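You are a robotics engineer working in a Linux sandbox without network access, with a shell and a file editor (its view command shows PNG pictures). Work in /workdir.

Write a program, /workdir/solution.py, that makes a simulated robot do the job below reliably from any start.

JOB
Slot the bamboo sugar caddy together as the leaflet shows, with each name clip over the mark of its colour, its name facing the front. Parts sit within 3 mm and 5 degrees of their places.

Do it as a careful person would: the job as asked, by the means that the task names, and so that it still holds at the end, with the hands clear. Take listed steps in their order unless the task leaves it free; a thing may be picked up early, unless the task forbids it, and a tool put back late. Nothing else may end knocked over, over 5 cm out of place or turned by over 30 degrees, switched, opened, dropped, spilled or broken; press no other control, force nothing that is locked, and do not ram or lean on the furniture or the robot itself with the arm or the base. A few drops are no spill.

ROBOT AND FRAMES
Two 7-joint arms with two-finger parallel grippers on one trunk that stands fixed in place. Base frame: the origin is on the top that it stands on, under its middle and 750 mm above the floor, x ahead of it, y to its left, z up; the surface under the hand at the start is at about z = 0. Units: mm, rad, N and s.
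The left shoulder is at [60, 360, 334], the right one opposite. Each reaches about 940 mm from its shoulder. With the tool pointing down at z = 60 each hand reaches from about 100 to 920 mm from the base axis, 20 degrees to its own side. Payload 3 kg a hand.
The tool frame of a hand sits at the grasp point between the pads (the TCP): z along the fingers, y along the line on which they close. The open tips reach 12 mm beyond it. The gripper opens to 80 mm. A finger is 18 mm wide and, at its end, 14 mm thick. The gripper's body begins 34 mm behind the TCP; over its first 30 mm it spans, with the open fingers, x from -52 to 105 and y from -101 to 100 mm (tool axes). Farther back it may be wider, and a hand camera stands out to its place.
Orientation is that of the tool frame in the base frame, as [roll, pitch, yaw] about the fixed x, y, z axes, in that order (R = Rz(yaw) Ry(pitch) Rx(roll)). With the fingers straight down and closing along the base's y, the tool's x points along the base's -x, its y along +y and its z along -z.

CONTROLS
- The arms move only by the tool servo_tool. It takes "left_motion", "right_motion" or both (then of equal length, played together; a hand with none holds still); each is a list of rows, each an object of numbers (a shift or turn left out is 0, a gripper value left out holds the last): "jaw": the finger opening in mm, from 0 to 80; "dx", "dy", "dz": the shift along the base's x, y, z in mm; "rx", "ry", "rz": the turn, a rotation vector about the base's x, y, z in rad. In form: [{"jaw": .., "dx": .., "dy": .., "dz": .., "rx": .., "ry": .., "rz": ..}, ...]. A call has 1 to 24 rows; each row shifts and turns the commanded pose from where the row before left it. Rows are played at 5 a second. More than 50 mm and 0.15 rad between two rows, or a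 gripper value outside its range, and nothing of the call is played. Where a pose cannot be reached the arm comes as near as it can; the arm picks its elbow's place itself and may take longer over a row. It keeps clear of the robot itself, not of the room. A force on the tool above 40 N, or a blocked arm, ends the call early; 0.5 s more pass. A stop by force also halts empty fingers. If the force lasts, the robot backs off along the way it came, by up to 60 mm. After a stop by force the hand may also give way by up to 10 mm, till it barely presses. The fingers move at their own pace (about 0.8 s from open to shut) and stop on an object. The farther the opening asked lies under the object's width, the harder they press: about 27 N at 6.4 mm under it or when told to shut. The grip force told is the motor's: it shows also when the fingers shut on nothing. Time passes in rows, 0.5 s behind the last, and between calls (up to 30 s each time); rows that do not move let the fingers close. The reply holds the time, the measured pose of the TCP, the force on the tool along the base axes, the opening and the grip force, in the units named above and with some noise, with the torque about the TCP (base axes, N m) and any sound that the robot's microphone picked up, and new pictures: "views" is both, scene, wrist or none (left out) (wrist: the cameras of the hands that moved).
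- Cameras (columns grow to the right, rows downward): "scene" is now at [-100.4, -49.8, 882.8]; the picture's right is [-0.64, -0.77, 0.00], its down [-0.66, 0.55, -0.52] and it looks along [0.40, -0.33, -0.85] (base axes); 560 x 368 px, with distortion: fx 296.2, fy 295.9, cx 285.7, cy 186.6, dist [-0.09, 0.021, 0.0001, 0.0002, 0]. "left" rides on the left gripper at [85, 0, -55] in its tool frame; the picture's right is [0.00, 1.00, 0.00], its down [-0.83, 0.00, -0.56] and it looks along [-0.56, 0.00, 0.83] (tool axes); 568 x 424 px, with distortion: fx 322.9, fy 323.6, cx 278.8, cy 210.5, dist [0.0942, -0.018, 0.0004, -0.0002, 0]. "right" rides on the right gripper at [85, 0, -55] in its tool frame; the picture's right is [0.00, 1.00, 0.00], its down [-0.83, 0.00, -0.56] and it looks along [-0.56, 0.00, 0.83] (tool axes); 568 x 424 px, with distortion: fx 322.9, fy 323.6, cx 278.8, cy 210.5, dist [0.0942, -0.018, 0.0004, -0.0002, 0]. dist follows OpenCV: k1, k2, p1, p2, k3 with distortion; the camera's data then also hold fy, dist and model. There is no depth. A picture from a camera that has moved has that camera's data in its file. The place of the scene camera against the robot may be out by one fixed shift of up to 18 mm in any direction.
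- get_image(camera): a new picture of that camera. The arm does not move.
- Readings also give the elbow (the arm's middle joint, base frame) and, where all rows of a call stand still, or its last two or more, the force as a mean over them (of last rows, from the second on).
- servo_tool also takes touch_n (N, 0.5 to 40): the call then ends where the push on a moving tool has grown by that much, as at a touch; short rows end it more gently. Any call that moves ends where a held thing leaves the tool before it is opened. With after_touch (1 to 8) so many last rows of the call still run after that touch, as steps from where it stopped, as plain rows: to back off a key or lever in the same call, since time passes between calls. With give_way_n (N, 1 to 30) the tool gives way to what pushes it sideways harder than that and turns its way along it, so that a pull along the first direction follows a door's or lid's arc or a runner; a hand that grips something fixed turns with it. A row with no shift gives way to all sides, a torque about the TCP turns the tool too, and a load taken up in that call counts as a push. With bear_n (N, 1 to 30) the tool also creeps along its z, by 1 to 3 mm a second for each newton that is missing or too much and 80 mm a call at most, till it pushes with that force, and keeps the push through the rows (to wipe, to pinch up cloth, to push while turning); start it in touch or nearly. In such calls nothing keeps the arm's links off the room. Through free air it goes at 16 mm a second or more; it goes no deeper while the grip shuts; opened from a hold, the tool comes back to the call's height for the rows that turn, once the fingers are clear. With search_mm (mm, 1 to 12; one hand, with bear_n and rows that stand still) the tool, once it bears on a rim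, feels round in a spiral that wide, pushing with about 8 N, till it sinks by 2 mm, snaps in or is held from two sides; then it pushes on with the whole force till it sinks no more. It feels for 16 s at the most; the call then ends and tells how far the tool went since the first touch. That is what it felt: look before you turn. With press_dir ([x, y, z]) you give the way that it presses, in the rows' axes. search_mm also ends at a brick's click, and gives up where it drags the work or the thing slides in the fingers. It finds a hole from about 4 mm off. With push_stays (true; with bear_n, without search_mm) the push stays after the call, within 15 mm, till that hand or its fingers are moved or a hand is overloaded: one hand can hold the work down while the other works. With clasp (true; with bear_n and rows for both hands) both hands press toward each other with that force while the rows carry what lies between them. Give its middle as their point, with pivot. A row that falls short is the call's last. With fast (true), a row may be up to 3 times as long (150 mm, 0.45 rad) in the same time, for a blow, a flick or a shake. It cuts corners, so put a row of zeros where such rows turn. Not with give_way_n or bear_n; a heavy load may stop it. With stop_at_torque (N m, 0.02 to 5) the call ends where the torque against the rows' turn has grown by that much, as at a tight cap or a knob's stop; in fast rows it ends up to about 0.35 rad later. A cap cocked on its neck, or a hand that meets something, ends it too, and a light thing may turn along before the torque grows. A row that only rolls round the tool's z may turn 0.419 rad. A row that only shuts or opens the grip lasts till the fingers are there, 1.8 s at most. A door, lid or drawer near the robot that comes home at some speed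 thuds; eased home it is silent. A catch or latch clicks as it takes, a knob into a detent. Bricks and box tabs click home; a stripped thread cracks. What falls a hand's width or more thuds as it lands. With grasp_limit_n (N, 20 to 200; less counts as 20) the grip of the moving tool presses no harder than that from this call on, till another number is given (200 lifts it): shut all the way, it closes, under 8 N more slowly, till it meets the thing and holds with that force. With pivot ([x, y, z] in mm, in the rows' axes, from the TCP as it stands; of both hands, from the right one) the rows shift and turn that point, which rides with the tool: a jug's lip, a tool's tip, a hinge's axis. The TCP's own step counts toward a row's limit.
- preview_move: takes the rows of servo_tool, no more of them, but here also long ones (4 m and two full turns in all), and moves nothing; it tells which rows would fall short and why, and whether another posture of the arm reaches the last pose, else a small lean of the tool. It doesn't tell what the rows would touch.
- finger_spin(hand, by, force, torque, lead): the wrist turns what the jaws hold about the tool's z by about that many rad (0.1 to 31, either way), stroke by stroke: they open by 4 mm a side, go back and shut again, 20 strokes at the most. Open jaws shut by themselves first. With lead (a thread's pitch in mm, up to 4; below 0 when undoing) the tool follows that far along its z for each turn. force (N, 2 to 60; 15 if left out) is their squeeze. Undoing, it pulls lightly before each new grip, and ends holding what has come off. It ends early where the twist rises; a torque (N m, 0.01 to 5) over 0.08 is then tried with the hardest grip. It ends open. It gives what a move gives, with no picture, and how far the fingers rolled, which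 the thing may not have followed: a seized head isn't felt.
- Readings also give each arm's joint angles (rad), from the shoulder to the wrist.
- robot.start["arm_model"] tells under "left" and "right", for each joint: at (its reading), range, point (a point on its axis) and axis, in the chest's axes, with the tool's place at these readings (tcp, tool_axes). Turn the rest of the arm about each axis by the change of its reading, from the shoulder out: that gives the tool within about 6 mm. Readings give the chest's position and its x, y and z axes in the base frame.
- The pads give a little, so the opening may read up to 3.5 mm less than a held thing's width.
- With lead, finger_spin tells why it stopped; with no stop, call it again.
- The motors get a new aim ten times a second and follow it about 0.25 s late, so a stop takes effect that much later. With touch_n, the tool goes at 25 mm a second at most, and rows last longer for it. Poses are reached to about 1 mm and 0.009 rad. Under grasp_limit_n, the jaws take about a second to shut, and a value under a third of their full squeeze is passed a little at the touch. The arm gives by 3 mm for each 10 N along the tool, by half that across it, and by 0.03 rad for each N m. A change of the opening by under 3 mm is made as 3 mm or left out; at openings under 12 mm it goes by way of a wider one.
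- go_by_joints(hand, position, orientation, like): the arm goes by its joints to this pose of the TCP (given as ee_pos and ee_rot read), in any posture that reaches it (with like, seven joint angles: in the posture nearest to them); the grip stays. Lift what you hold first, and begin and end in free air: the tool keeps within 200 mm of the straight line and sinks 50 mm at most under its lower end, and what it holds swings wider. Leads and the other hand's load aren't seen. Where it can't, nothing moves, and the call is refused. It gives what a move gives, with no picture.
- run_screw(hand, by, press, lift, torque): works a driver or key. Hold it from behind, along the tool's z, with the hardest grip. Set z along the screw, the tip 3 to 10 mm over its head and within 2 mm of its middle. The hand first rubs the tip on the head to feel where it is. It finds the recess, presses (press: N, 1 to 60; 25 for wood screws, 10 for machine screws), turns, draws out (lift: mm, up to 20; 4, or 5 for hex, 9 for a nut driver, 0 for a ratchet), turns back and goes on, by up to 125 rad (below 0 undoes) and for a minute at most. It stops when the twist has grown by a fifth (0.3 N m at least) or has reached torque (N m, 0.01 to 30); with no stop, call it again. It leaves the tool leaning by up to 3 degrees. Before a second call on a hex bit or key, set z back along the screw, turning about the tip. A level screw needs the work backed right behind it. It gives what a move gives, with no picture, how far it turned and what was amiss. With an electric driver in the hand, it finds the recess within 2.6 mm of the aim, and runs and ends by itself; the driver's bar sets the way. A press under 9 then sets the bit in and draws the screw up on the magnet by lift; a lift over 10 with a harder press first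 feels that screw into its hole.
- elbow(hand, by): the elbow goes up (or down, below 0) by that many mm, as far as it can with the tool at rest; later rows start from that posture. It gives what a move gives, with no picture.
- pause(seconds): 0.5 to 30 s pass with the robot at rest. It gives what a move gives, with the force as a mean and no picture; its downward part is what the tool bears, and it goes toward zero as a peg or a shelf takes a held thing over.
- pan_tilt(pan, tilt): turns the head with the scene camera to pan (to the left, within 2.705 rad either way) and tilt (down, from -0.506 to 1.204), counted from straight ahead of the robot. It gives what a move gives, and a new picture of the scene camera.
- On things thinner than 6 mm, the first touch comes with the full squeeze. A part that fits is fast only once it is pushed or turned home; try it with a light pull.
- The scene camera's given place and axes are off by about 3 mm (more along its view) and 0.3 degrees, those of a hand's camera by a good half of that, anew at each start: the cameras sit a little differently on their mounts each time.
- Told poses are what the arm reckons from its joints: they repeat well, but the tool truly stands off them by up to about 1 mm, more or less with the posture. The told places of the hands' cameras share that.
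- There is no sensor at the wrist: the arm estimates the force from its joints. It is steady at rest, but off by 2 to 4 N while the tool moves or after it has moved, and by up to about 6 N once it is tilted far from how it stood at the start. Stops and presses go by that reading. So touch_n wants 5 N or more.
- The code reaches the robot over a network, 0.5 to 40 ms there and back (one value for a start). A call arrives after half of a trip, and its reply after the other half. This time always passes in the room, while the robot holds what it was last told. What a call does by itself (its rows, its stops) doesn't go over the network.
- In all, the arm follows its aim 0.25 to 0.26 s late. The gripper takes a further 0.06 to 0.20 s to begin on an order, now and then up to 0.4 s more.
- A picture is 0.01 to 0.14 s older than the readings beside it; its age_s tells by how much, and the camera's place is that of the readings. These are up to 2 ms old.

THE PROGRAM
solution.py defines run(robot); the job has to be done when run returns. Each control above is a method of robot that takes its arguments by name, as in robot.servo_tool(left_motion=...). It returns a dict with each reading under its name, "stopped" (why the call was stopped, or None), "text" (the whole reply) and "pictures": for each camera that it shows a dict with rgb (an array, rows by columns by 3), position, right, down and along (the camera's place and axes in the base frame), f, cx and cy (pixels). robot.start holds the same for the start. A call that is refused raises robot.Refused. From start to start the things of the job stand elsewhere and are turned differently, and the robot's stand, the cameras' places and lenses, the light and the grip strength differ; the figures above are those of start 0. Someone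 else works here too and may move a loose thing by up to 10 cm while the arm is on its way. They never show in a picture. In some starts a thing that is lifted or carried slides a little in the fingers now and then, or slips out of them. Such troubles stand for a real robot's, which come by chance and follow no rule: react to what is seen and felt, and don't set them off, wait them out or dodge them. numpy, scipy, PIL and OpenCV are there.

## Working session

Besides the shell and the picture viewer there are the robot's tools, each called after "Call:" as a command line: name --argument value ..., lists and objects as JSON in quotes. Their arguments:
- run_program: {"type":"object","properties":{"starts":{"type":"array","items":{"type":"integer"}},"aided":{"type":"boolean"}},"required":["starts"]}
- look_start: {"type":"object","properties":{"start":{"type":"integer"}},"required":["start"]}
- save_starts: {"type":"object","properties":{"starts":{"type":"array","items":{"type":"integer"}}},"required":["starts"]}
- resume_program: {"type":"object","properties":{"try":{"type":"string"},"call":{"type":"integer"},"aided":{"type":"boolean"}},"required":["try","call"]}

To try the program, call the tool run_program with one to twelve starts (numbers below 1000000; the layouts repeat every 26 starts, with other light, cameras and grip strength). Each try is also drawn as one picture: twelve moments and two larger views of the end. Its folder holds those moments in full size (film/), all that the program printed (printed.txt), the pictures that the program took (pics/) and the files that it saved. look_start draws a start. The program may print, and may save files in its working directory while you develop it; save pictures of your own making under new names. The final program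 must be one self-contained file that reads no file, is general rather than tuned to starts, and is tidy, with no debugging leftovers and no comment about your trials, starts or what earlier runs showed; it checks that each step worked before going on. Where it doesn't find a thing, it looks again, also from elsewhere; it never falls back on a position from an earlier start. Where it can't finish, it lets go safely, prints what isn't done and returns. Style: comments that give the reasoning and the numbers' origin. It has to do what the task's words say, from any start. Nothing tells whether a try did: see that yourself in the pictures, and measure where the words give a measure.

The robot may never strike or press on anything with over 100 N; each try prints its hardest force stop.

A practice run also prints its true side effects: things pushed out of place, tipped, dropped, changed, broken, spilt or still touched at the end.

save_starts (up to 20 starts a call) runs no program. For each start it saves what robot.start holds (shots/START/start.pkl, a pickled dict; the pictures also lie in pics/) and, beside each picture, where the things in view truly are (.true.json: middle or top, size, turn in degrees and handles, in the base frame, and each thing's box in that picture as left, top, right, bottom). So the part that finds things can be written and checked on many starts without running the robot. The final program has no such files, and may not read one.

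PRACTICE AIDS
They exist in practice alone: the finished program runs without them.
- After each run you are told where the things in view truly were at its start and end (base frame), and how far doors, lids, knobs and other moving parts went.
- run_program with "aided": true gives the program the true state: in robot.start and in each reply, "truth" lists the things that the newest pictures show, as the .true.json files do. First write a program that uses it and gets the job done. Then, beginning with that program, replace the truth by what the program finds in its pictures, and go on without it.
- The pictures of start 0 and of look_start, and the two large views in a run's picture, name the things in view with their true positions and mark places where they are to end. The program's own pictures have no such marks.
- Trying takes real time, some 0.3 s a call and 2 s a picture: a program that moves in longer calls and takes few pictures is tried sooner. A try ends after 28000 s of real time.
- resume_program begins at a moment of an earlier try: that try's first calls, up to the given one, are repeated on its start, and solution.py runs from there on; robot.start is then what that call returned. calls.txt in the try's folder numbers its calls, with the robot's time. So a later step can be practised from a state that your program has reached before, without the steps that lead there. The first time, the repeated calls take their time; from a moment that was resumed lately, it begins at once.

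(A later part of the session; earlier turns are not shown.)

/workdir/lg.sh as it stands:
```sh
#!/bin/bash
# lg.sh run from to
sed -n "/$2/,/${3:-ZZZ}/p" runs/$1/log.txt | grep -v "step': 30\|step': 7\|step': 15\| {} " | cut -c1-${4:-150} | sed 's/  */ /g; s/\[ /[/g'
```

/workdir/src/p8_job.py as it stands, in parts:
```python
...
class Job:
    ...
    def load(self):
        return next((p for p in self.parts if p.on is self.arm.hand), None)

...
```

```bash
cd /workdir && ls runs && ./lg.sh 010_start1 "== plan middle" "== plan low" 220; echo ------; ./lg.sh 010_start16 "== plan middle" "== plan low" 220; echo -----;  ./lg.sh 010_start0 "== plan high" "== plan middle" 220
```

```text
002_start1
004_start2
005_start12
006_start12
007_start12
008_start12
009_start12
010_start0
010_start1
010_start11
010_start16
010_start19
010_start3
== plan middle cross wall cost 11.4 fuss 0.6 short 6 [29. 0. 71.] [-0.3 0. -1. ] [-1. 0. 0.3] -90.0 4.1s
 swing [311.9 -145.3 255.4] [0.66, -0.46, 0.14, 2.72, -0.16, 1.08, -0.73] dq 0.01 rear 85
 view 30 call 105 t 185.5
 fit wall holder [-0.1 -0.2 0. -0. 0. 0. ] 0.83/0.73 of 493 [347.5 -173.6 7.8] 1.4 T [0.5 -0.4 0.2] yaw 91.0 tilt 0
 move [311.8 -145.5 128.8] {'jaw': 21.0} err [-0.1 -0.3 0.4] [-0.3 -0. 0. ] F [1. 2. 1.6] w 20.5
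 view 31 call 107 t 187.4
 fit wall holder [0.2 -0. -0.1 -0. 0. -0. ] 0.89/0.80 of 270 [347.7 -173.6 7.7] 1.4 T [0.3 -0.4 0.3] yaw 91.0 tilt 0
 fit middle cross wall [-0. 0.2 -0.1 0.2 -0. -0. ] 0.93/0.50 of 88 [312.5 -174.5 12.6] 91.4 T [0.5 -0.4 0.9] yaw 91.0 tilt 0
 move [312. -145.5 83.6] {'step': 5, 'touch': 7} err [-0.1 0.1 -0.2] [-0.2 -0. 0. ] F [0.5 4.1 1.9] w 20.5
 grip 0 4.6 F [0.7 4.1 1.9]
 view 32 call 110 t 191.9
 fit middle cross wall [-0. 0.2 -0. 0. -0. 0.1] 0.82/0.50 of 45 [312.3 -174.5 12.6] 91.4 T [0.5 -0.6 0.9] yaw 91.0 tilt 0
 swing [472. -277.2 343.1] [-0.31, -0.3, 0.41, 2.31, 0.25, 1.33, -0.13] dq 0.0 rear 183
 swing [325.4 -493. 255.5] [-1.25, -0.74, 0.65, 2.8, 0.65, 1.28, 0.48] dq 0.0 rear 145
 view 33 call 116 t 201.4
 fit caddy base [-0.2 0.2 0.2 0. 0. 0.1] 0.67/0.62 of 914 [324.5 -463.8 8.6] 1.4 T [0.5 -0.2 -0.1] yaw 91.0 tilt 0
 fit middle cross wall [-0. 0.3 -0. 0. -0. -0.1] 0.94/0.50 of 45 [324.7 -463.3 184.5] -88.5 T [-0.3 0.2 -0. ] yaw -89.0 tilt 0
 move [324.9 -493. 187.4] {'step': 25} err [0. -0.2 -0. ] [0.3 0.1 -0.1] F [1.2 -0.5 0. ] w 4.6
 view 34 call 118 t 203.2
 fit caddy base [-0.2 -0.2 -0.4 0. -0. -0.1] 0.69/0.66 of 816 [324.3 -464. 8.2] 1.3 T [0.7 -0. 0.3] yaw 91.0 tilt 0
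 fit middle cross wall [-0. -0.4 -0. 0. -0. 0. ] 0.94/0.50 of 45 [323.8 -463.9 116.6] -88.4 T [-0.9 0.1 0.9] yaw -89.0 tilt 0
 move [325. -493.2 179. ] {'step': 25} err [-0. 0.4 0.1] [0.3 0.1 -0.2] F [0.8 1.6 2.1] w 4.6
 STOP stopped in row 6 (right hand): the force on the tool changed by as much as was asked; the commanded pose now lies on the row's line, as far along as t
 move [325. -493.2 101. ] {'step': 4, 'touch': 10} err [0.4 -1.1 62.3] [0.2 0.3 0. ] F [1.4 0.8 0.3] w 4.6
 grip 17.0 16.5 F [1.9 1.6 0.2]
 view 35 call 123 t 209.6
 fit caddy base [0.8 0.9 0.4 0. 0. 0.2] 0.63/0.63 of 992 [325.1 -463. 8.6] 1.5 T [-0.1 -1. -0.1] yaw 92.0 tilt 0
 fit middle cross wall [-0. 0.1 0. -0.1 -0. -0.2] 0.51/0.44 of 98 [325.2 -463. 24.6] -88.7 T [2. 0.7 54.9] yaw -89.0 tilt 12
== plan low cross wall cost 1.1 fuss 0.0 short 0 [-29. 0. 46.] [0. 0. -1.] [-1. 0. 0.] 90.0 2.5s
------
== plan middle cross wall cost 1.7 fuss 0.0 short 0 [-29. 0. 71.] [0. 0. -1.] [-1. 0. 0.] 90.0 3.7s
 swing [379.5 -195.6 255.4] [0.43, -0.48, 0.05, 2.77, 0.03, 0.85, -1.15] dq 0.0 rear 27
 view 30 call 105 t 177.2
 fit wall holder [0.4 0.5 -0.2 -0. -0. 0. ] 0.86/0.72 of 499 [414. -166.1 7.8] 1.7 T [-1. -0.9 0.2] yaw 92.0 tilt 0
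 move [379.9 -196.1 128.8] {'jaw': 21.0} err [-0.3 0.1 -0.2] [0. -0.1 0.1] F [-0.1 0.5 0.2] w 20.7
 view 31 call 107 t 179.2
 fit wall holder [-0.1 0.1 0.2 0. -0. 0. ] 0.87/0.75 of 370 [413.9 -165.9 8. ] 1.7 T [-0.9 -1. -0. ] yaw 92.0 tilt 0
 fit middle cross wall [-0.1 -0.4 -0. -0.5 -0. -0. ] 0.85/0.50 of 124 [379.3 -167. 13. ] 91.7 T [-0.9 1. 0.5] yaw 92.0 tilt 0
 move [379.6 -196.1 83.9] {'step': 5, 'touch': 7} err [0. -0.3 -0.7] [0.1 -0.2 0.1] F [0.1 0.5 1.7] w 20.7
 grip 0 4.8 F [-0.1 0.5 2. ]
 view 32 call 110 t 183.3
 fit middle cross wall [-0. 0.1 -0. -0. -0. -0.1] 0.66/0.00 of 44 [379.2 -167. 13. ] 91.6 T [-0.9 0.9 0.5] yaw 92.0 tilt 0
 swing [392.8 -486.2 255.4] [-0.36, -0.49, -0.0, 2.78, -0.0, 0.86, -1.96] dq 0.03 rear 29
 view 33 call 115 t 190.3
 fit caddy base [0.2 -0.2 -0.1 -0. 0. 0. ] 0.71/0.69 of 844 [392.2 -457.5 8.4] 1.6 T [-0.2 0.5 0.1] yaw 92.0 tilt 0
 fit middle cross wall [-0. 0. -0. -0. -0. 0.1] 0.90/0.00 of 44 [392.3 -457.3 184.8] 91.6 T [-0.8 0.3 -0.3] yaw 91.0 tilt 0
 move [393.2 -486.7 186.6] {'step': 25} err [-0.5 -0.2 0.2] [-0. 0.2 0.1] F [-1. 1.7 -0.4] w 4.8
 view 34 call 117 t 192.1
 fit caddy base [0.1 0.2 0.2 -0. 0. 0. ] 0.69/0.68 of 687 [392.4 -457.3 8.5] 1.6 T [-0.4 0.3 -0. ] yaw 92.0 tilt 0
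 fit middle cross wall [-0. -0.2 -0. 0. -0. -0.1] 0.94/0.00 of 44 [392. -457.8 116.5] 91.5 T [-0.3 -0. 0. ] yaw 91.0 tilt 0
 move [393.1 -486.6 178.8] {'step': 25} err [-0.1 -0.5 0.1] [-0. 0.2 0.1] F [-1.5 1.5 1.2] w 4.8
 STOP stopped in row 6 (right hand): the force on the tool changed by as much as was asked; the commanded pose now lies on the row's line, as far along as t
 move [393.1 -486.6 91.8] {'step': 4, 'touch': 10} err [0.1 1.1 74.7] [-0. 0.3 0.1] F [-0.7 0.8 -0.2] w 4.8
 grip 17.0 16.7 F [-0.2 0.5 -0.5]
 view 35 call 122 t 198.3
 fit caddy base [0.5 -0.8 -0.6 -0. 0. -0.3] 0.63/0.61 of 917 [392.9 -458.1 7.9] 1.3 T [-0.9 0.1 0.6] yaw 91.0 tilt 0
 fit middle cross wall [0. -0. 0. 0. -0. 0.6] 0.48/0.44 of 109 [392.9 -458.1 23.9] 91.9 T [2.1 -0.2 56.6] yaw 92.0 tilt 10
== plan low cross wall cost 1.1 fuss 0.0 short 0 [29. 0. 46.] [0. 0. -1.] [-1. 0. 0.] 90.0 3.0s
-----
== plan high cross wall cost 12.9 fuss 1.4 short 0 [29. 0. 91.] [-0.4 0. -0.9] [-0.9 0. 0.4] -90.0 2.1s
 swing [201.5 -192.3 276. ] [2.0, -1.18, -0.86, 2.8, -0.7, 1.82, 0.21] dq 0.08 rear 334
 view 24 call 82 t 139.6
 fit wall holder [0.1 0. 0.5 0. -0. -0. ] 0.84/0.70 of 721 [314.7 -223.6 8.4] -1.7 T [0.3 -0.4 -0.4] yaw 88.0 tilt 0
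 move [200.6 -191.3 149.4] {'jaw': 21.0} err [0.2 -0.4 0.3] [0. 0. 0.1] F [-1.9 0.8 1.9] w 20.9
 view 25 call 84 t 141.5
 fit wall holder [-0.5 -0.5 0.1 0. -0. -0. ] 0.84/0.69 of 300 [314.2 -224. 8.6] -1.7 T [0.8 0.1 -0.6] yaw 88.0 tilt 0
 fit high cross wall [-0. -0. -0.1 0. -0. -0. ] 0.88/0.50 of 76 [199.3 -220.7 13.5] 88.3 T [-0.3 -0.7 -0.5] yaw 88.0 tilt 0
 move [200.2 -191.7 104.5] {'step': 5, 'touch': 7} err [0.2 -0.1 -0.4] [0. 0. 0.1] F [-1. 0.9 1.6] w 20.9
 grip 0 4.9 F [-1.2 0.8 1.7]
 view 26 call 87 t 146.2
 fit high cross wall [0. 0. -0. -0. -0. -0.] 0.90/0.50 of 46 [199.2 -220.7 13.5] 88.3 T [-0.3 -0.8 -0.5] yaw 88.0 tilt 0
 swing [373.9 -116.4 503.9] [1.84, -0.44, -0.74, 1.93, -0.62, 2.0, 0.08] dq 0.06 rear 254
 swing [381. -587.8 512.4] [-2.11, -0.61, 0.89, 1.89, 0.73, 2.15, -0.24] dq 0.11 rear 292
 swing [193.9 -539.7 276. ] [-2.11, -1.21, 0.89, 2.79, 0.73, 1.85, -0.24] dq 0.08 rear 361
 view 27 call 94 t 163.2
 fit caddy base [0.4 -0.2 -0.2 -0. 0. -0.1] 0.63/0.61 of 953 [276.1 -514.3 8.8] -1.7 T [-0.1 1.3 -0.3] yaw 88.0 tilt 0
 fit high cross wall [-0. -0.4 -0. 0. -0. -0. ] 0.82/0.50 of 46 [194.6 -511.2 185.4] -91.7 T [1.8 0.5 -1.4] yaw -92.0 tilt 3
 move [193.5 -540.7 262.3] {'step': 25} err [-0.1 -0.2 -0.1] [0. 0. -0.1] F [1.2 0.1 0.7] w 4.6
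 view 28 call 96 t 164.7
 fit caddy base [-0.1 0.1 0.3 -0. 0. 0. ] 0.65/0.63 of 917 [276. -514.2 9.1] -1.7 T [-0. 1.2 -0.6] yaw 88.0 tilt 0
 fit high cross wall [-0. -0.1 -0. 0. -0. -0. ] 0.85/0.50 of 46 [194. -512. 171.7] -91.7 T [2. 0.1 -1.7] yaw -92.0 tilt 3
 move [193.5 -540.7 254.6] {'step': 25} err [0.1 -0.2 0.2] [-0. 0. -0.] F [-0.6 0.2 1.2] w 4.6
 STOP stopped in row 12 (right hand): the force on the tool changed by as much as was asked; the commanded pose now lies on the row's line, as far along as 
 move [193.5 -540.7 112.6] {'step': 4, 'touch': 10} err [-0. 0.1 102. ] [0. -0.1 0.1] F [-1.2 1.4 3. ] w 4.6
 grip 17.0 16.8 F [-1.2 1.2 2.7]
 view 29 call 101 t 172.2
 fit caddy base [-0. 0.3 -0.1 -0. 0. 0. ] 0.60/0.58 of 1123 [276. -513.9 9. ] -1.7 T [-0. 0.9 -0.5] yaw 88.0 tilt 0
 fit high cross wall [0. 0.4 0.1 -0.5 -0. 0.2] 0.43/0.44 of 114 [194.4 -511.5 25.1] -91.4 T [2.5 -1.4 74.9] yaw -92.0 tilt 20
== plan middle cross wall cost 14.3 fuss 0.6 short 6 [29. 0. 71.] [-0.3 0. -1. ] [-1. 0. 0.3] -90.0 3.3s
```

```bash
cd /workdir && ./lg.sh 010_start11 "== plan name clip" "ZZZ" 220; ls runs/010_start11 | head -30; cat runs/010_start11/printed.txt | tail -20
```

```text
== plan name clip cost 14.3 fuss 9.6 short 3 [0. -5.1 12.7] [-0. 0.4 -0.9] [-0. 0.9 0.4] 90.0 3.2s
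 swing [491.5 -518.1 240.1] [-0.28, 0.09, -0.03, 2.16, -0.13, 1.31, -0.24] dq 0.08 rear 282
 view 48 call 169 t 288.9
 fit clip rail [-0.2 0.4 0.1 -0. -0. 0.2] 0.73/0.61 of 577 [486. -413.3 8.1] 90.2 T [1.3 1. -0.1] yaw 90.0 tilt 0
 move [491.4 -518.3 105.9] {'jaw': 56.0} err [-0.3 0. -0.2] [0.1 -0.1 -0.1] F [-0.8 -0.1 0.1] w 56.4
 view 49 call 171 t 290.9
 fit clip rail [0.2 0.1 0.3 -0. 0. -0. ] 0.65/0.60 of 351 [485.9 -413.1 8.4] 90.2 T [1.1 0.9 -0.4] yaw 90.0 tilt 0
 fit name clip [-0. -0.1 -0.2 -0. 0. 0. ] 0.79/0.55 of 56 [486.3 -518.2 48.2] 90.2 T [1.2 0.3 -0.4] yaw 90.0 tilt 0
 move [491.3 -518.1 61. ] {'step': 5, 'touch': 7} err [-0. -0.3 -0.2] [0.1 -0.1 -0.1] F [-0.5 -1.4 0.4] w 56.4
 grip 0 38.9 F [-0.5 -1.3 0.6]
 view 50 call 174 t 295.1
 fit name clip [-0. 0.4 0. -0. 0. -0. ] 0.45/0.00 of 44 [485.9 -518.2 48.2] 90.2 T [0.2 -0.1 -0.4] yaw 90.0 tilt 0
 swing [300.6 -506.6 240.1] [-0.9, -0.53, 0.17, 2.81, 0.4, 1.22, 0.54] dq 0.03 rear 100
 view 51 call 179 t 302.4
 fit caddy base [-0. -0.2 0.2 0. -0. 0.1] 0.64/0.60 of 1118 [324.5 -418. 8.8] -86.6 T [-1. -0.4 -0.3] yaw 3.0 tilt 0
 fit name clip [-0. -0.7 0. -0. 0. 0. ] 0.55/0.00 of 43 [300.6 -501.8 227.8] 3.3 T [-0.6 0.8 -1. ] yaw 3.0 tilt 0
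 move [300.4 -506.3 123.4] {'step': 25} err [-1.2 0.4 0.4] [-0.1 -0.1 0. ] F [-0.2 -1.6 -0.9] w 38.9
 view 52 call 181 t 304.8
 fit caddy base [0. -0.2 -0.3 0. -0. -0. ] 0.60/0.53 of 649 [324.3 -418. 8.6] -86.6 T [-1. -0.2 -0.1] yaw 3.0 tilt 0
 fit name clip [-0. -0.1 0. -0. 0. -0.1] 0.70/0.00 of 43 [299.2 -501.2 111.2] 3.2 T [-0.2 1.3 -0.4] yaw 3.0 tilt 0
 move [300.2 -506.3 115.1] {'step': 25} err [-0.6 0.1 0.3] [-0.2 -0.1 0.1] F [1.4 -1.3 0.2] w 38.9
 move [300.2 -506.3 90.1] {'step': 4, 'touch': 10} err [-0.8 -0.2 -0. ] [-0.2 -0.1 0.1] F [0.2 -1.6 0.3] w 38.9
 grip 52.0 51.8 F [0.2 -1.7 0.3]
 view 53 call 186 t 311.6
 fit caddy base [0. -0.2 0.1 0. -0. -0. ] 0.62/0.53 of 763 [324.1 -418.1 8.6] -86.6 T [-1.1 -0.1 -0.1] yaw 3.0 tilt 0
 fit name clip [-0.9 -0.2 -0.1 -0.1 -0. -0. ] 0.84/0.66 of 56 [299.1 -501.9 74.6] 3.3 T [-0. 0.9 -0.7] yaw 3.0 tilt 0
== plan name clip cost 9.0 fuss 8.0 short 0 [0. 0. 12.7] [0. 0. -1.] [-0. -1. 0.] 90.0 0.9s
 swing [486. -448.1 240. ] [-0.2, -0.2, -0.01, 2.56, -0.0, 0.79, -3.35] dq 0.05 rear 200
 view 54 call 190 t 321.4
 fit clip rail [-0.2 -0.1 -0.4 0. 0. -0.1] 0.64/0.63 of 598 [486. -413.3 8. ] 90.1 T [1.3 1. -0. ] yaw 90.0 tilt 0
 move [486. -448.3 105.7] {'jaw': 56.0} err [-0.2 -0.3 -0. ] [0.1 -0. -0. ] F [0.2 -0.8 -0.1] w 55.9
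 view 55 call 192 t 323.4
 fit clip rail [0.5 0.2 -0.1 0. 0. -0. ] 0.68/0.67 of 398 [485.7 -412.8 7.9] 90.1 T [0.8 0.7 0.1] yaw 90.0 tilt 0
 fit name clip [0.1 0.1 -0.3 0.2 0. -0. ] 0.78/0.68 of 62 [485.7 -447.7 47.6] 90.1 T [0.8 0.7 0.2] yaw 90.0 tilt 0
 move [485.7 -447.7 60.3] {'step': 5, 'touch': 7} err [0.4 0.2 0.7] [0.1 0.2 -0. ] F [0.1 -1.1 1.1] w 55.9
 grip 0 38.6 F [0.2 -1. 1.2]
 view 56 call 195 t 328.6
 fit name clip [-0. 0.6 -0. -0. 0. -0.4] 0.69/0.63 of 46 [485.1 -447.7 47.6] 89.7 T [0.8 0. 0.2] yaw 90.0 tilt 0
 SOUND ['heard: thud']
 STOP stopped (right hand): the held thing left the tool; the commanded pose is now the measured one
end fin 1 [0. 0. 0. 0. 0. 0.]
end fin 2 [0. 0. 0. 0. 0. 0.]
end fin 3 [0. 0. 0. 0. 0. 0.]
end high cross wall [0. 0. 0. 0. 0. 0.]
end middle cross wall [0. 0. 0. 0. 0. 0.]
end low cross wall [0. 0. 0. 0. 0. 0.]
end header sign [0. 0. 0. 0. 0. 0.]
end name clip [0. 0. 0. 0. 0. 0.]
calls.txt
film
film.png
log.txt
o001.jpg
o002.jpg
o003.jpg
o004.jpg
o005.jpg
o006.jpg
o007.jpg
o008.jpg
o009.jpg
o010.jpg
o011.jpg
o012.jpg
o013.jpg
o014.jpg
o015.jpg
o016.jpg
o017.jpg
o018.jpg
o019.jpg
o020.jpg
o021.jpg
o022.jpg
o023.jpg
o024.jpg
o025.jpg
o026.jpg
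Not done: the arm was stopped on its way: stopped (right hand): the held thing left the tool; the commanded pose is now the measured one
calls 198 t 334.9 cpu 60
```

```bash
cd /workdir && cat explib.py; sed -n 112,124p runs/010_start16/calls.txt | cut -c1-200; python3 -c "
import pickle
s=pickle.load(open('runs/010_start16/v034.pkl','rb'))
for t in s['truth']: print(t)
"
```

```text
import numpy as np, math, pickle, os
from scipy.spatial.transform import Rotation as Rot
def rpy(r): return Rot.from_euler('xyz', r).as_matrix()
DOWN=np.array([[-1.,0,0],[0,1,0],[0,0,-1]])
def Rz(a): return Rot.from_euler('z',a).as_matrix()
def Ry(a): return Rot.from_euler('y',a).as_matrix()
def Rx(a): return Rot.from_euler('x',a).as_matrix()
def down(yaw_deg, pitch_deg=0): return Rz(math.radians(yaw_deg))@Ry(math.radians(pitch_deg))@DOWN
class Arm:
    def __init__(s, robot, side):
        s.r=robot; s.side=side; s.last=robot.start; s.n=0
        s.shots=[]
    @property
    def p(s): return np.array(s.last[s.side+'_ee_pos'],float)
    @property
    def R(s): return rpy(s.last[s.side+'_ee_rot'])
    def rows(s,p,R,jaw=None,step=45,via=None):
        d=np.array(p,float)-s.p
        rv=Rot.from_matrix(R@s.R.T).as_rotvec() if R is not None else np.zeros(3)
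        n=max(1,int(math.ceil(max(np.linalg.norm(d)/step,np.linalg.norm(rv)/0.14))))
        row=dict(dx=d[0]/n,dy=d[1]/n,dz=d[2]/n,rx=rv[0]/n,ry=rv[1]/n,rz=rv[2]/n)
        row={k:float(v) for k,v in row.items()}
        if jaw is not None: row['jaw']=float(jaw)
        return [dict(row) for _ in range(n)]
    def go(s,p,R=None,jaw=None,step=45,**kw):
        rows=s.rows(p,R,jaw,step)
        for i in range(0,len(rows),24):
            s.last=s.r.servo_tool(**{s.side+'_motion':rows[i:i+24]},**kw)
            if s.last['stopped']: print('STOP',s.last['stopped']); break
        print('go',np.round(p,1),'->',s.p,'q',s.last[s.side+'_joint angles'],'F',s.last[s.side+'_contact_force'],'t',s.last['t'])
        return s.last
    def shot(s,name,cam=None):
        cam=cam or s.side
        r=s.r.get_image(camera=cam)
        pic=r['pictures'][cam]
        pickle.dump(dict(pic=pic,truth=r.get('truth'),p=s.p,R=s.R),open(name+'.pkl','wb'))
        from PIL import Image
        Image.fromarray(pic['rgb']).save(name+'.png')
        return r
import kin
CAM=np.array([85.,0,-55])
def look(target,dist,heading,elev):
    R=down(heading,elev-55.7)
    along=R@np.array([-0.563,0,0.8265])
    c=np.array(target,float)-dist*along
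    return c-R@CAM,R
def best(P,R,q0):
    Q=kin.ik(np.array(P,float),R,margin=0.08)
    if not len(Q): return None
    _,_,E,W,_=kin.fk(Q)
    cost=np.abs(Q-q0)@np.array([1,1,1,1,.7,.5,.2])+0.1*np.maximum(0,-140-kin.rear(Q))+0.01*np.maximum(0,550-E[:,2])+0.5*np.abs(Q[:,2])
    return Q[np.argmin(cost)]
def lowest(q):
    P,R,E,W,_=kin.fk(q)
    pts=np.array([[x,y,z] for x in(-52,105) for y in (-101,101) for z in(-34,-70)]+[[0,50,12],[0,-50,12]])
    return P[...,None,:]+pts@np.swapaxes(R,-1,-2)
def goj(a,P,R,safe=175):
    q0=np.array(a.last['right_joint angles']); q=best(P,R,q0)
    if q is None: print('NO IK',P); return False
    path=q0+(q-q0)*np.linspace(0,1,30)[:,None]
    pts=lowest(path)
    print('goj',np.round(P),'q',np.round(q,2),'rear',kin.rear(path).min().round(),'minz',pts[...,2].min().round(),'minx',pts[...,0].min().round())
    if a.r is None: a.last={'right_joint angles':q}; return False
    try: a.last=a.r.go_by_joints(hand='right',position=[float(v) for v in P],orientation=[float(v) for v in Rot.from_matrix(R).as_euler('xyz')],like=[float(v) for v in q])
    except Exception as e: print('REFUSED',e); return False
    print('   ->',a.p,a.last['right_joint angles'],a.last['t'],a.last['stopped'])
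    return True
M=np.diag([1.,-1,1])
def gol(a,P,R):
    q0=np.array(a.last['left_joint angles']); q=best(M@P,M@R@M,q0)
    if q is None: print('NO IK',P); return False
    print('gol',np.round(P),np.round(q,2))
    a.last=a.r.go_by_joints(hand='left',position=[float(v) for v in P],orientation=[float(v) for v in Rot.from_matrix(R).as_euler('xyz')],like=[float(v) for v in q])
    print('   ->',a.last['left_ee_pos'],a.last['left_joint angles'],a.last['t'],a.last['stopped'])
def settle(a): a.last=a.r.pause(seconds=0.5)
def jaw(a,w,**kw):
    a.last=a.r.servo_tool(right_motion=[{'jaw':float(w)},{},{}],**kw); print('jaw',w,a.last['right_gripper_width'],a.last['right_grasp_force'],a.last['right_contact_force'],a.last['stopped'])
class Cmd(Arm):
    """keeps the commanded pose"""
    def sync(s,P=None,R=None): s.cp=s.p if P is None else np.array(P,float); s.cR=s.R if R is None else R
    def go(s,p,R=None,jaw=None,step=45,still=0,**kw):
        R=s.cR if R is None else R
        d=np.array(p,float)-s.cp; rv=Rot.from_matrix(R@s.cR.T).as_rotvec()
        n=max(1,int(math.ceil(max(np.linalg.norm(d)/step,np.linalg.norm(rv)/0.14))))
        row={k:float(v) for k,v in dict(dx=d[0]/n,dy=d[1]/n,dz=d[2]/n,rx=rv[0]/n,ry=rv[1]/n,rz=rv[2]/n).items()}
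        if jaw is not None: row['jaw']=float(jaw)
        s.last=s.r.servo_tool(right_motion=[row]*n+[{}]*still,**kw)
        s.cp=np.array(p,float); s.cR=R
        print('go',np.round(p,1),'err',np.round(s.p-s.cp,1),np.round(Rot.from_matrix(s.R@R.T).as_rotvec()*1000),'q',s.last['right_joint angles'],'F',s.last['right_contact_force'],'t',s.last['t'],(s.last['stopped'] or '')[:90])
        if s.last['stopped']:
            s.sync()
            if 'asked' not in s.last['stopped']: raise SystemExit
    def j(s,P,R):
        if not goj(s,np.array(P,float),R) or s.last['stopped']: raise SystemExit
        s.sync(P,R); print('    err',np.round(s.p-s.cp,1),np.round(Rot.from_matrix(s.R@R.T).as_rotvec()*1000))
112 187.2 s servo_tool
113 189.3 s go_by_joints
114 190.3 s pause
115 190.3 s get_image
116 192.1 s servo_tool
117 192.1 s get_image
118 193.6 s servo_tool
119 195.2 s servo_tool
120 196.6 s servo_tool
121 198.3 s servo_tool
122 198.3 s get_image
123 199.9 s servo_tool
124 205.0 s go_by_joints
{'name': 'caddy base', 'centre': [392.0, -457.0, 84.0], 'size': [242.0, 194.0, 151.0], 'yaw': 92.0, 'tilt': 0, 'foot_top_z': [8.0, 159.0]}
{'name': 'stepped fin', 'centre': [394.0, -515.0, 69.0], 'size': [190.0, 5.0, 111.0], 'yaw': -179.0, 'tilt': 0, 'foot_top_z': [13.0, 124.0]}
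{'name': 'stepped fin', 'centre': [392.0, -457.0, 69.0], 'size': [190.0, 5.0, 111.0], 'yaw': -179.0, 'tilt': 0, 'foot_top_z': [13.0, 124.0]}
{'name': 'stepped fin', 'centre': [390.0, -399.0, 69.0], 'size': [190.0, 5.0, 111.0], 'yaw': -179.0, 'tilt': 0, 'foot_top_z': [13.0, 124.0]}
{'name': 'low cross wall', 'centre': [528.0, -163.0, 38.0], 'size': [230.0, 5.0, 50.0], 'yaw': 92.0, 'tilt': 0, 'foot_top_z': [13.0, 63.0]}
{'name': 'middle cross wall', 'centre': [392.0, -458.0, 154.0], 'size': [230.0, 5.0, 75.0], 'yaw': 91.0, 'tilt': 0, 'foot_top_z': [116.0, 192.0]}
{'name': 'high cross wall', 'centre': [310.0, -459.0, 74.0], 'size': [230.0, 5.0, 100.0], 'yaw': -88.0, 'tilt': 0, 'foot_top_z': [24.0, 124.0]}
{'name': 'header sign', 'centre': [458.0, -165.0, 40.0], 'size': [262.0, 5.0, 54.0], 'yaw': 92.0, 'tilt': 0, 'foot_top_z': [13.0, 67.0]}
{'name': 'name clip', 'centre': [556.0, -438.0, 39.0], 'size': [40.0, 12.0, 29.0], 'yaw': 92.0, 'tilt': 0, 'foot_top_z': [24.0, 53.0]}
{'name': 'name clip', 'centre': [560.0, -577.0, 39.0], 'size': [40.0, 12.0, 29.0], 'yaw': 92.0, 'tilt': 0, 'foot_top_z': [24.0, 53.0]}
{'name': 'name clip', 'centre': [554.0, -368.0, 39.0], 'size': [40.0, 12.0, 29.0], 'yaw': 92.0, 'tilt': 0, 'foot_top_z': [24.0, 53.0]}
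{'name': 'name clip', 'centre': [558.0, -508.0, 39.0], 'size': [40.0, 12.0, 29.0], 'yaw': 92.0, 'tilt': 0, 'foot_top_z': [24.0, 53.0]}
{'name': 'long grey board', 'centre': [422.0, -456.0, 4.0], 'size': [870.0, 340.0, 8.0], 'yaw': 92.0, 'tilt': 0, 'foot_top_z': [0.0, 8.0]}
{'name': 'clip rail', 'centre': [557.0, -473.0, 28.0], 'size': [270.0, 40.0, 40.0], 'yaw': 92.0, 'tilt': 0, 'foot_top_z': [8.0, 48.0]}
{'name': 'fin holder', 'centre': [410.0, -727.0, 17.0], 'size': [190.0, 150.0, 18.0], 'yaw': 92.0, 'tilt': 0, 'foot_top_z': [8.0, 26.0]}
{'name': 'wall holder', 'centre': [413.0, -167.0, 17.0], 'size': [274.0, 270.0, 18.0], 'yaw': 92.0, 'tilt': 0, 'foot_top_z': [8.0, 26.0]}
```

```bash
cd /workdir && python3 -c "
import cv2,numpy as np
ims=[cv2.imread(f'runs/{r}/o{n:03d}.jpg') for r,n in (('010_start16',34),('010_start16',35),('010_start1',34),('010_start1',35))]
cv2.imwrite('pics/m.png',np.vstack([np.hstack(ims[:2]),np.hstack(ims[2:])]))"
```

```text
(no output)
```

View /workdir/pics/m.png

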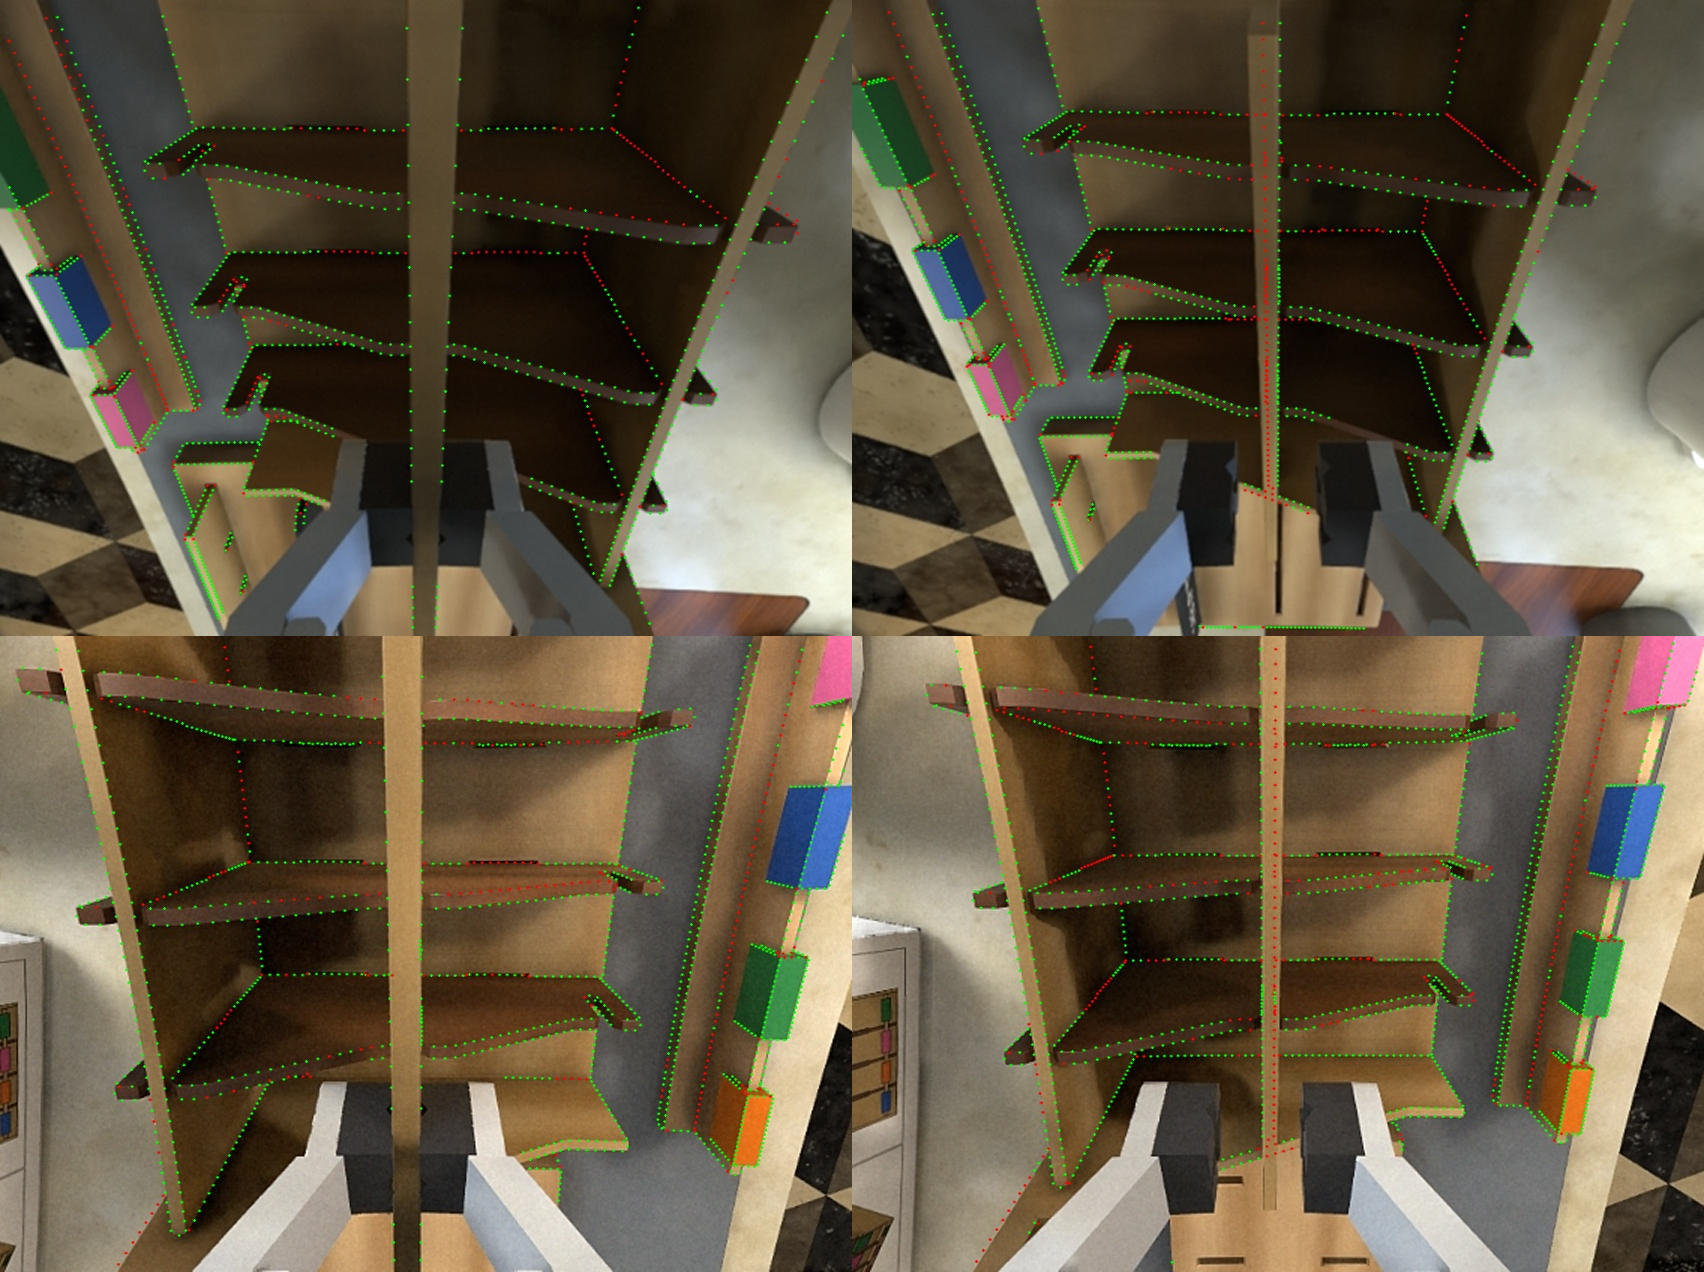

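```bash
cd /workdir && cat > solution.py <<'E'
import numpy as np
def run(robot):
    def tr():
        r=robot.get_image(camera='right')
        return [(t['name'][:8],t['centre'],t['yaw'],t['tilt'],t['foot_top_z']) for t in r['truth'] if t['name'] in('middle cross wall','caddy base')]
    print(robot.start['right_ee_pos'],tr())
    for i in range(22):
        r=robot.servo_tool(right_motion=[{'dz':-1.0},{},{},{}])
        print(i,r['right_ee_pos'],r['right_contact_force'],r['right_moment'],r['stopped'],tr() if i%2 else '')
    r=robot.servo_tool(right_motion=[{'dz':-3.0}]*8+[{},{},{}])
    print(r['right_ee_pos'],r['right_contact_force'],r['right_moment'],r['stopped'],tr())
E
```

```text
(no output)
```

Call:
resume_program --try "010_start16" --call 118 --aided true

```text
start 16: the program ran to its end; ended at 225 s after 36 calls; force stops 0; side effects: wall middle is still touched; picture: runs/011_start16/film.png
truly, at the start (base frame, mm): caddy base middle [392.0, -457.0, 84.0], turned 92.0 degrees; stepped fin middle [411.0, -792.0, 71.0], turned -178.0 degrees; stepped fin middle [410.0, -727.0, 71.0], turned -178.0 degrees; stepped fin middle [408.0, -662.0, 71.0], turned -178.0 degrees; low cross wall middle [528.0, -163.0, 38.0], turned 92.0 degrees; middle cross wall middle [378.0, -168.0, 51.0], turned 92.0 degrees; high cross wall middle [299.0, -170.0, 63.0], turned 92.0 degrees; header sign middle [458.0, -165.0, 40.0], turned 92.0 degrees; name clip middle [556.0, -438.0, 39.0], turned 92.0 degrees; name clip middle [560.0, -578.0, 39.0], turned 92.0 degrees; name clip middle [554.0, -368.0, 39.0], turned 92.0 degrees; name clip middle [558.0, -508.0, 39.0], turned 92.0 degrees; long grey board middle [422.0, -456.0, 4.0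], turned 92.0 degrees; fin holder middle [410.0, -727.0, 17.0], turned 92.0 degrees; wall holder middle [413.0, -167.0, 17.0], turned 92.0 degrees; clip rail middle [557.0, -473.0, 28.0], turned 92.0 degrees
truly, at the end (base frame, mm): caddy base middle [392.0, -457.0, 84.0], turned 92.0 degrees; stepped fin middle [394.0, -515.0, 69.0], turned -179.0 degrees; stepped fin middle [392.0, -457.0, 69.0], turned -179.0 degrees; stepped fin middle [391.0, -399.0, 69.0], turned -179.0 degrees; low cross wall middle [528.0, -163.0, 38.0], turned 92.0 degrees; middle cross wall middle [392.0, -458.0, 100.0], turned 92.0 degrees; high cross wall middle [310.0, -459.0, 74.0], turned -88.0 degrees; header sign middle [458.0, -165.0, 40.0], turned 92.0 degrees; name clip middle [556.0, -438.0, 39.0], turned 92.0 degrees; name clip middle [554.0, -368.0, 39.0], turned 92.0 degrees; long grey board middle [422.0, -456.0, 4.0], turned 92.0 degrees; clip rail middle [557.0, -473.0, 28.0], turned 92.0 degrees; fin holder middle [410.0, -727.0, 17.0], turned 92.0 degrees; wall holder middle [413.0, -167.0, 17.0], turned 92.0 degrees; leaflet middle [13.0, -702.0, 133.0], turned 86.0 degrees
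5, -0.12, 0.02] None 
5 [392.8, -487.1, 173.0] [-0.9, 0.9, 1.4] [-0.11, -0.13, 0.08] None [('caddy ba', [392.0, -457.0, 84.0], 92.0, 0, [8.0, 159.0]), ('middle c', [392.0, -458.0, 140.0], 91.0, 0, [102.0, 178.0])]
6 [392.7, -487.3, 171.7] [-1.1, 0.6, 1.2] [-0.12, -0.12, 0.11] None 
7 [392.9, -487.1, 170.4] [-1.2, 0.4, 1.4] [-0.14, -0.17, 0.07] None [('caddy ba', [392.0, -457.0, 84.0], 92.0, 0, [8.0, 159.0]), ('middle c', [392.0, -458.0, 137.0], 91.0, 0, [100.0, 175.0])]
8 [392.9, -487.1, 170.5] [-1.3, 0.4, 1.4] [-0.14, -0.17, 0.07] None 
9 [393.3, -486.7, 169.8] [-1.3, 2.3, 4.1] [-0.28, -0.28, 0.1] None [('caddy ba', [392.0, -457.0, 84.0], 92.0, 0, [8.0, 159.0]), ('middle c', [392.0, -458.0, 136.0], 92.0, 0, [98.0, 175.0])]
10 [393.0, -486.6, 167.4] [-1.3, 0.6, 1.3] [-0.21, -0.13, 0.07] None 
11 [393.3, -486.5, 166.6] [-2.1, 0.6, 0.8] [-0.24, -0.18, 0.07] None [('caddy ba', [392.0, -457.0, 84.0], 92.0, 0, [8.0, 159.0]), ('middle c', [392.0, -458.0, 133.0], 92.0, 0, [95.0, 172.0])]
12 [393.3, -486.5, 166.6] [-2.1, 0.7, 0.8] [-0.25, -0.18, 0.07] None 
13 [392.8, -486.7, 165.0] [-2.0, 0.3, 0.9] [-0.15, -0.12, 0.09] None [('caddy ba', [392.0, -457.0, 84.0], 92.0, 0, [8.0, 159.0]), ('middle c', [392.0, -458.0, 132.0], 91.0, 0, [94.0, 170.0])]
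14 [393.1, -486.5, 163.8] [-1.9, 0.3, 0.1] [-0.13, -0.1, 0.05] None 
15 [392.9, -486.6, 162.7] [-2.0, 0.8, 0.2] [-0.14, -0.12, 0.01] None [('caddy ba', [392.0, -457.0, 84.0], 92.0, 0, [8.0, 159.0]), ('middle c', [392.0, -458.0, 130.0], 91.0, 0, [91.0, 168.0])]
16 [393.0, -486.7, 161.8] [-1.6, 0.4, -0.1] [-0.11, -0.08, 0.02] None 
17 [393.4, -486.8, 160.8] [-1.5, 0.4, 0.2] [-0.12, -0.13, -0.02] None [('caddy ba', [392.0, -457.0, 84.0], 92.0, 0, [8.0, 159.0]), ('middle c', [392.0, -458.0, 128.0], 91.0, 0, [89.0, 166.0])]
18 [393.2, -486.7, 159.6] [-1.6, 0.7, 0.2] [-0.13, -0.15, -0.01] None 
19 [393.2, -486.7, 159.6] [-1.5, 0.8, 0.2] [-0.14, -0.15, -0.02] None [('caddy ba', [392.0, -457.0, 84.0], 92.0, 0, [8.0, 159.0]), ('middle c', [392.0, -458.0, 126.0], 91.0, 0, [88.0, 165.0])]
20 [393.3, -486.8, 158.0] [-1.6, 0.8, 0.2] [-0.08, -0.16, -0.02] None 
21 [393.1, -486.8, 156.8] [-1.5, 0.5, 0.0] [0.01, -0.13, -0.03] None [('caddy ba', [392.0, -457.0, 84.0], 92.0, 0, [8.0, 159.0]), ('middle c', [392.0, -458.0, 124.0], 91.0, 0, [85.0, 162.0])]
[393.6, -486.8, 133.4] [-1.0, 1.0, 1.1] [-0.17, -0.11, -0.07] None [('caddy ba', [392.0, -457.0, 84.0], 92.0, 0, [8.0, 159.0]), ('middle c', [392.0, -458.0, 100.0], 92.0, 0, [62.0, 139.0])]
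```

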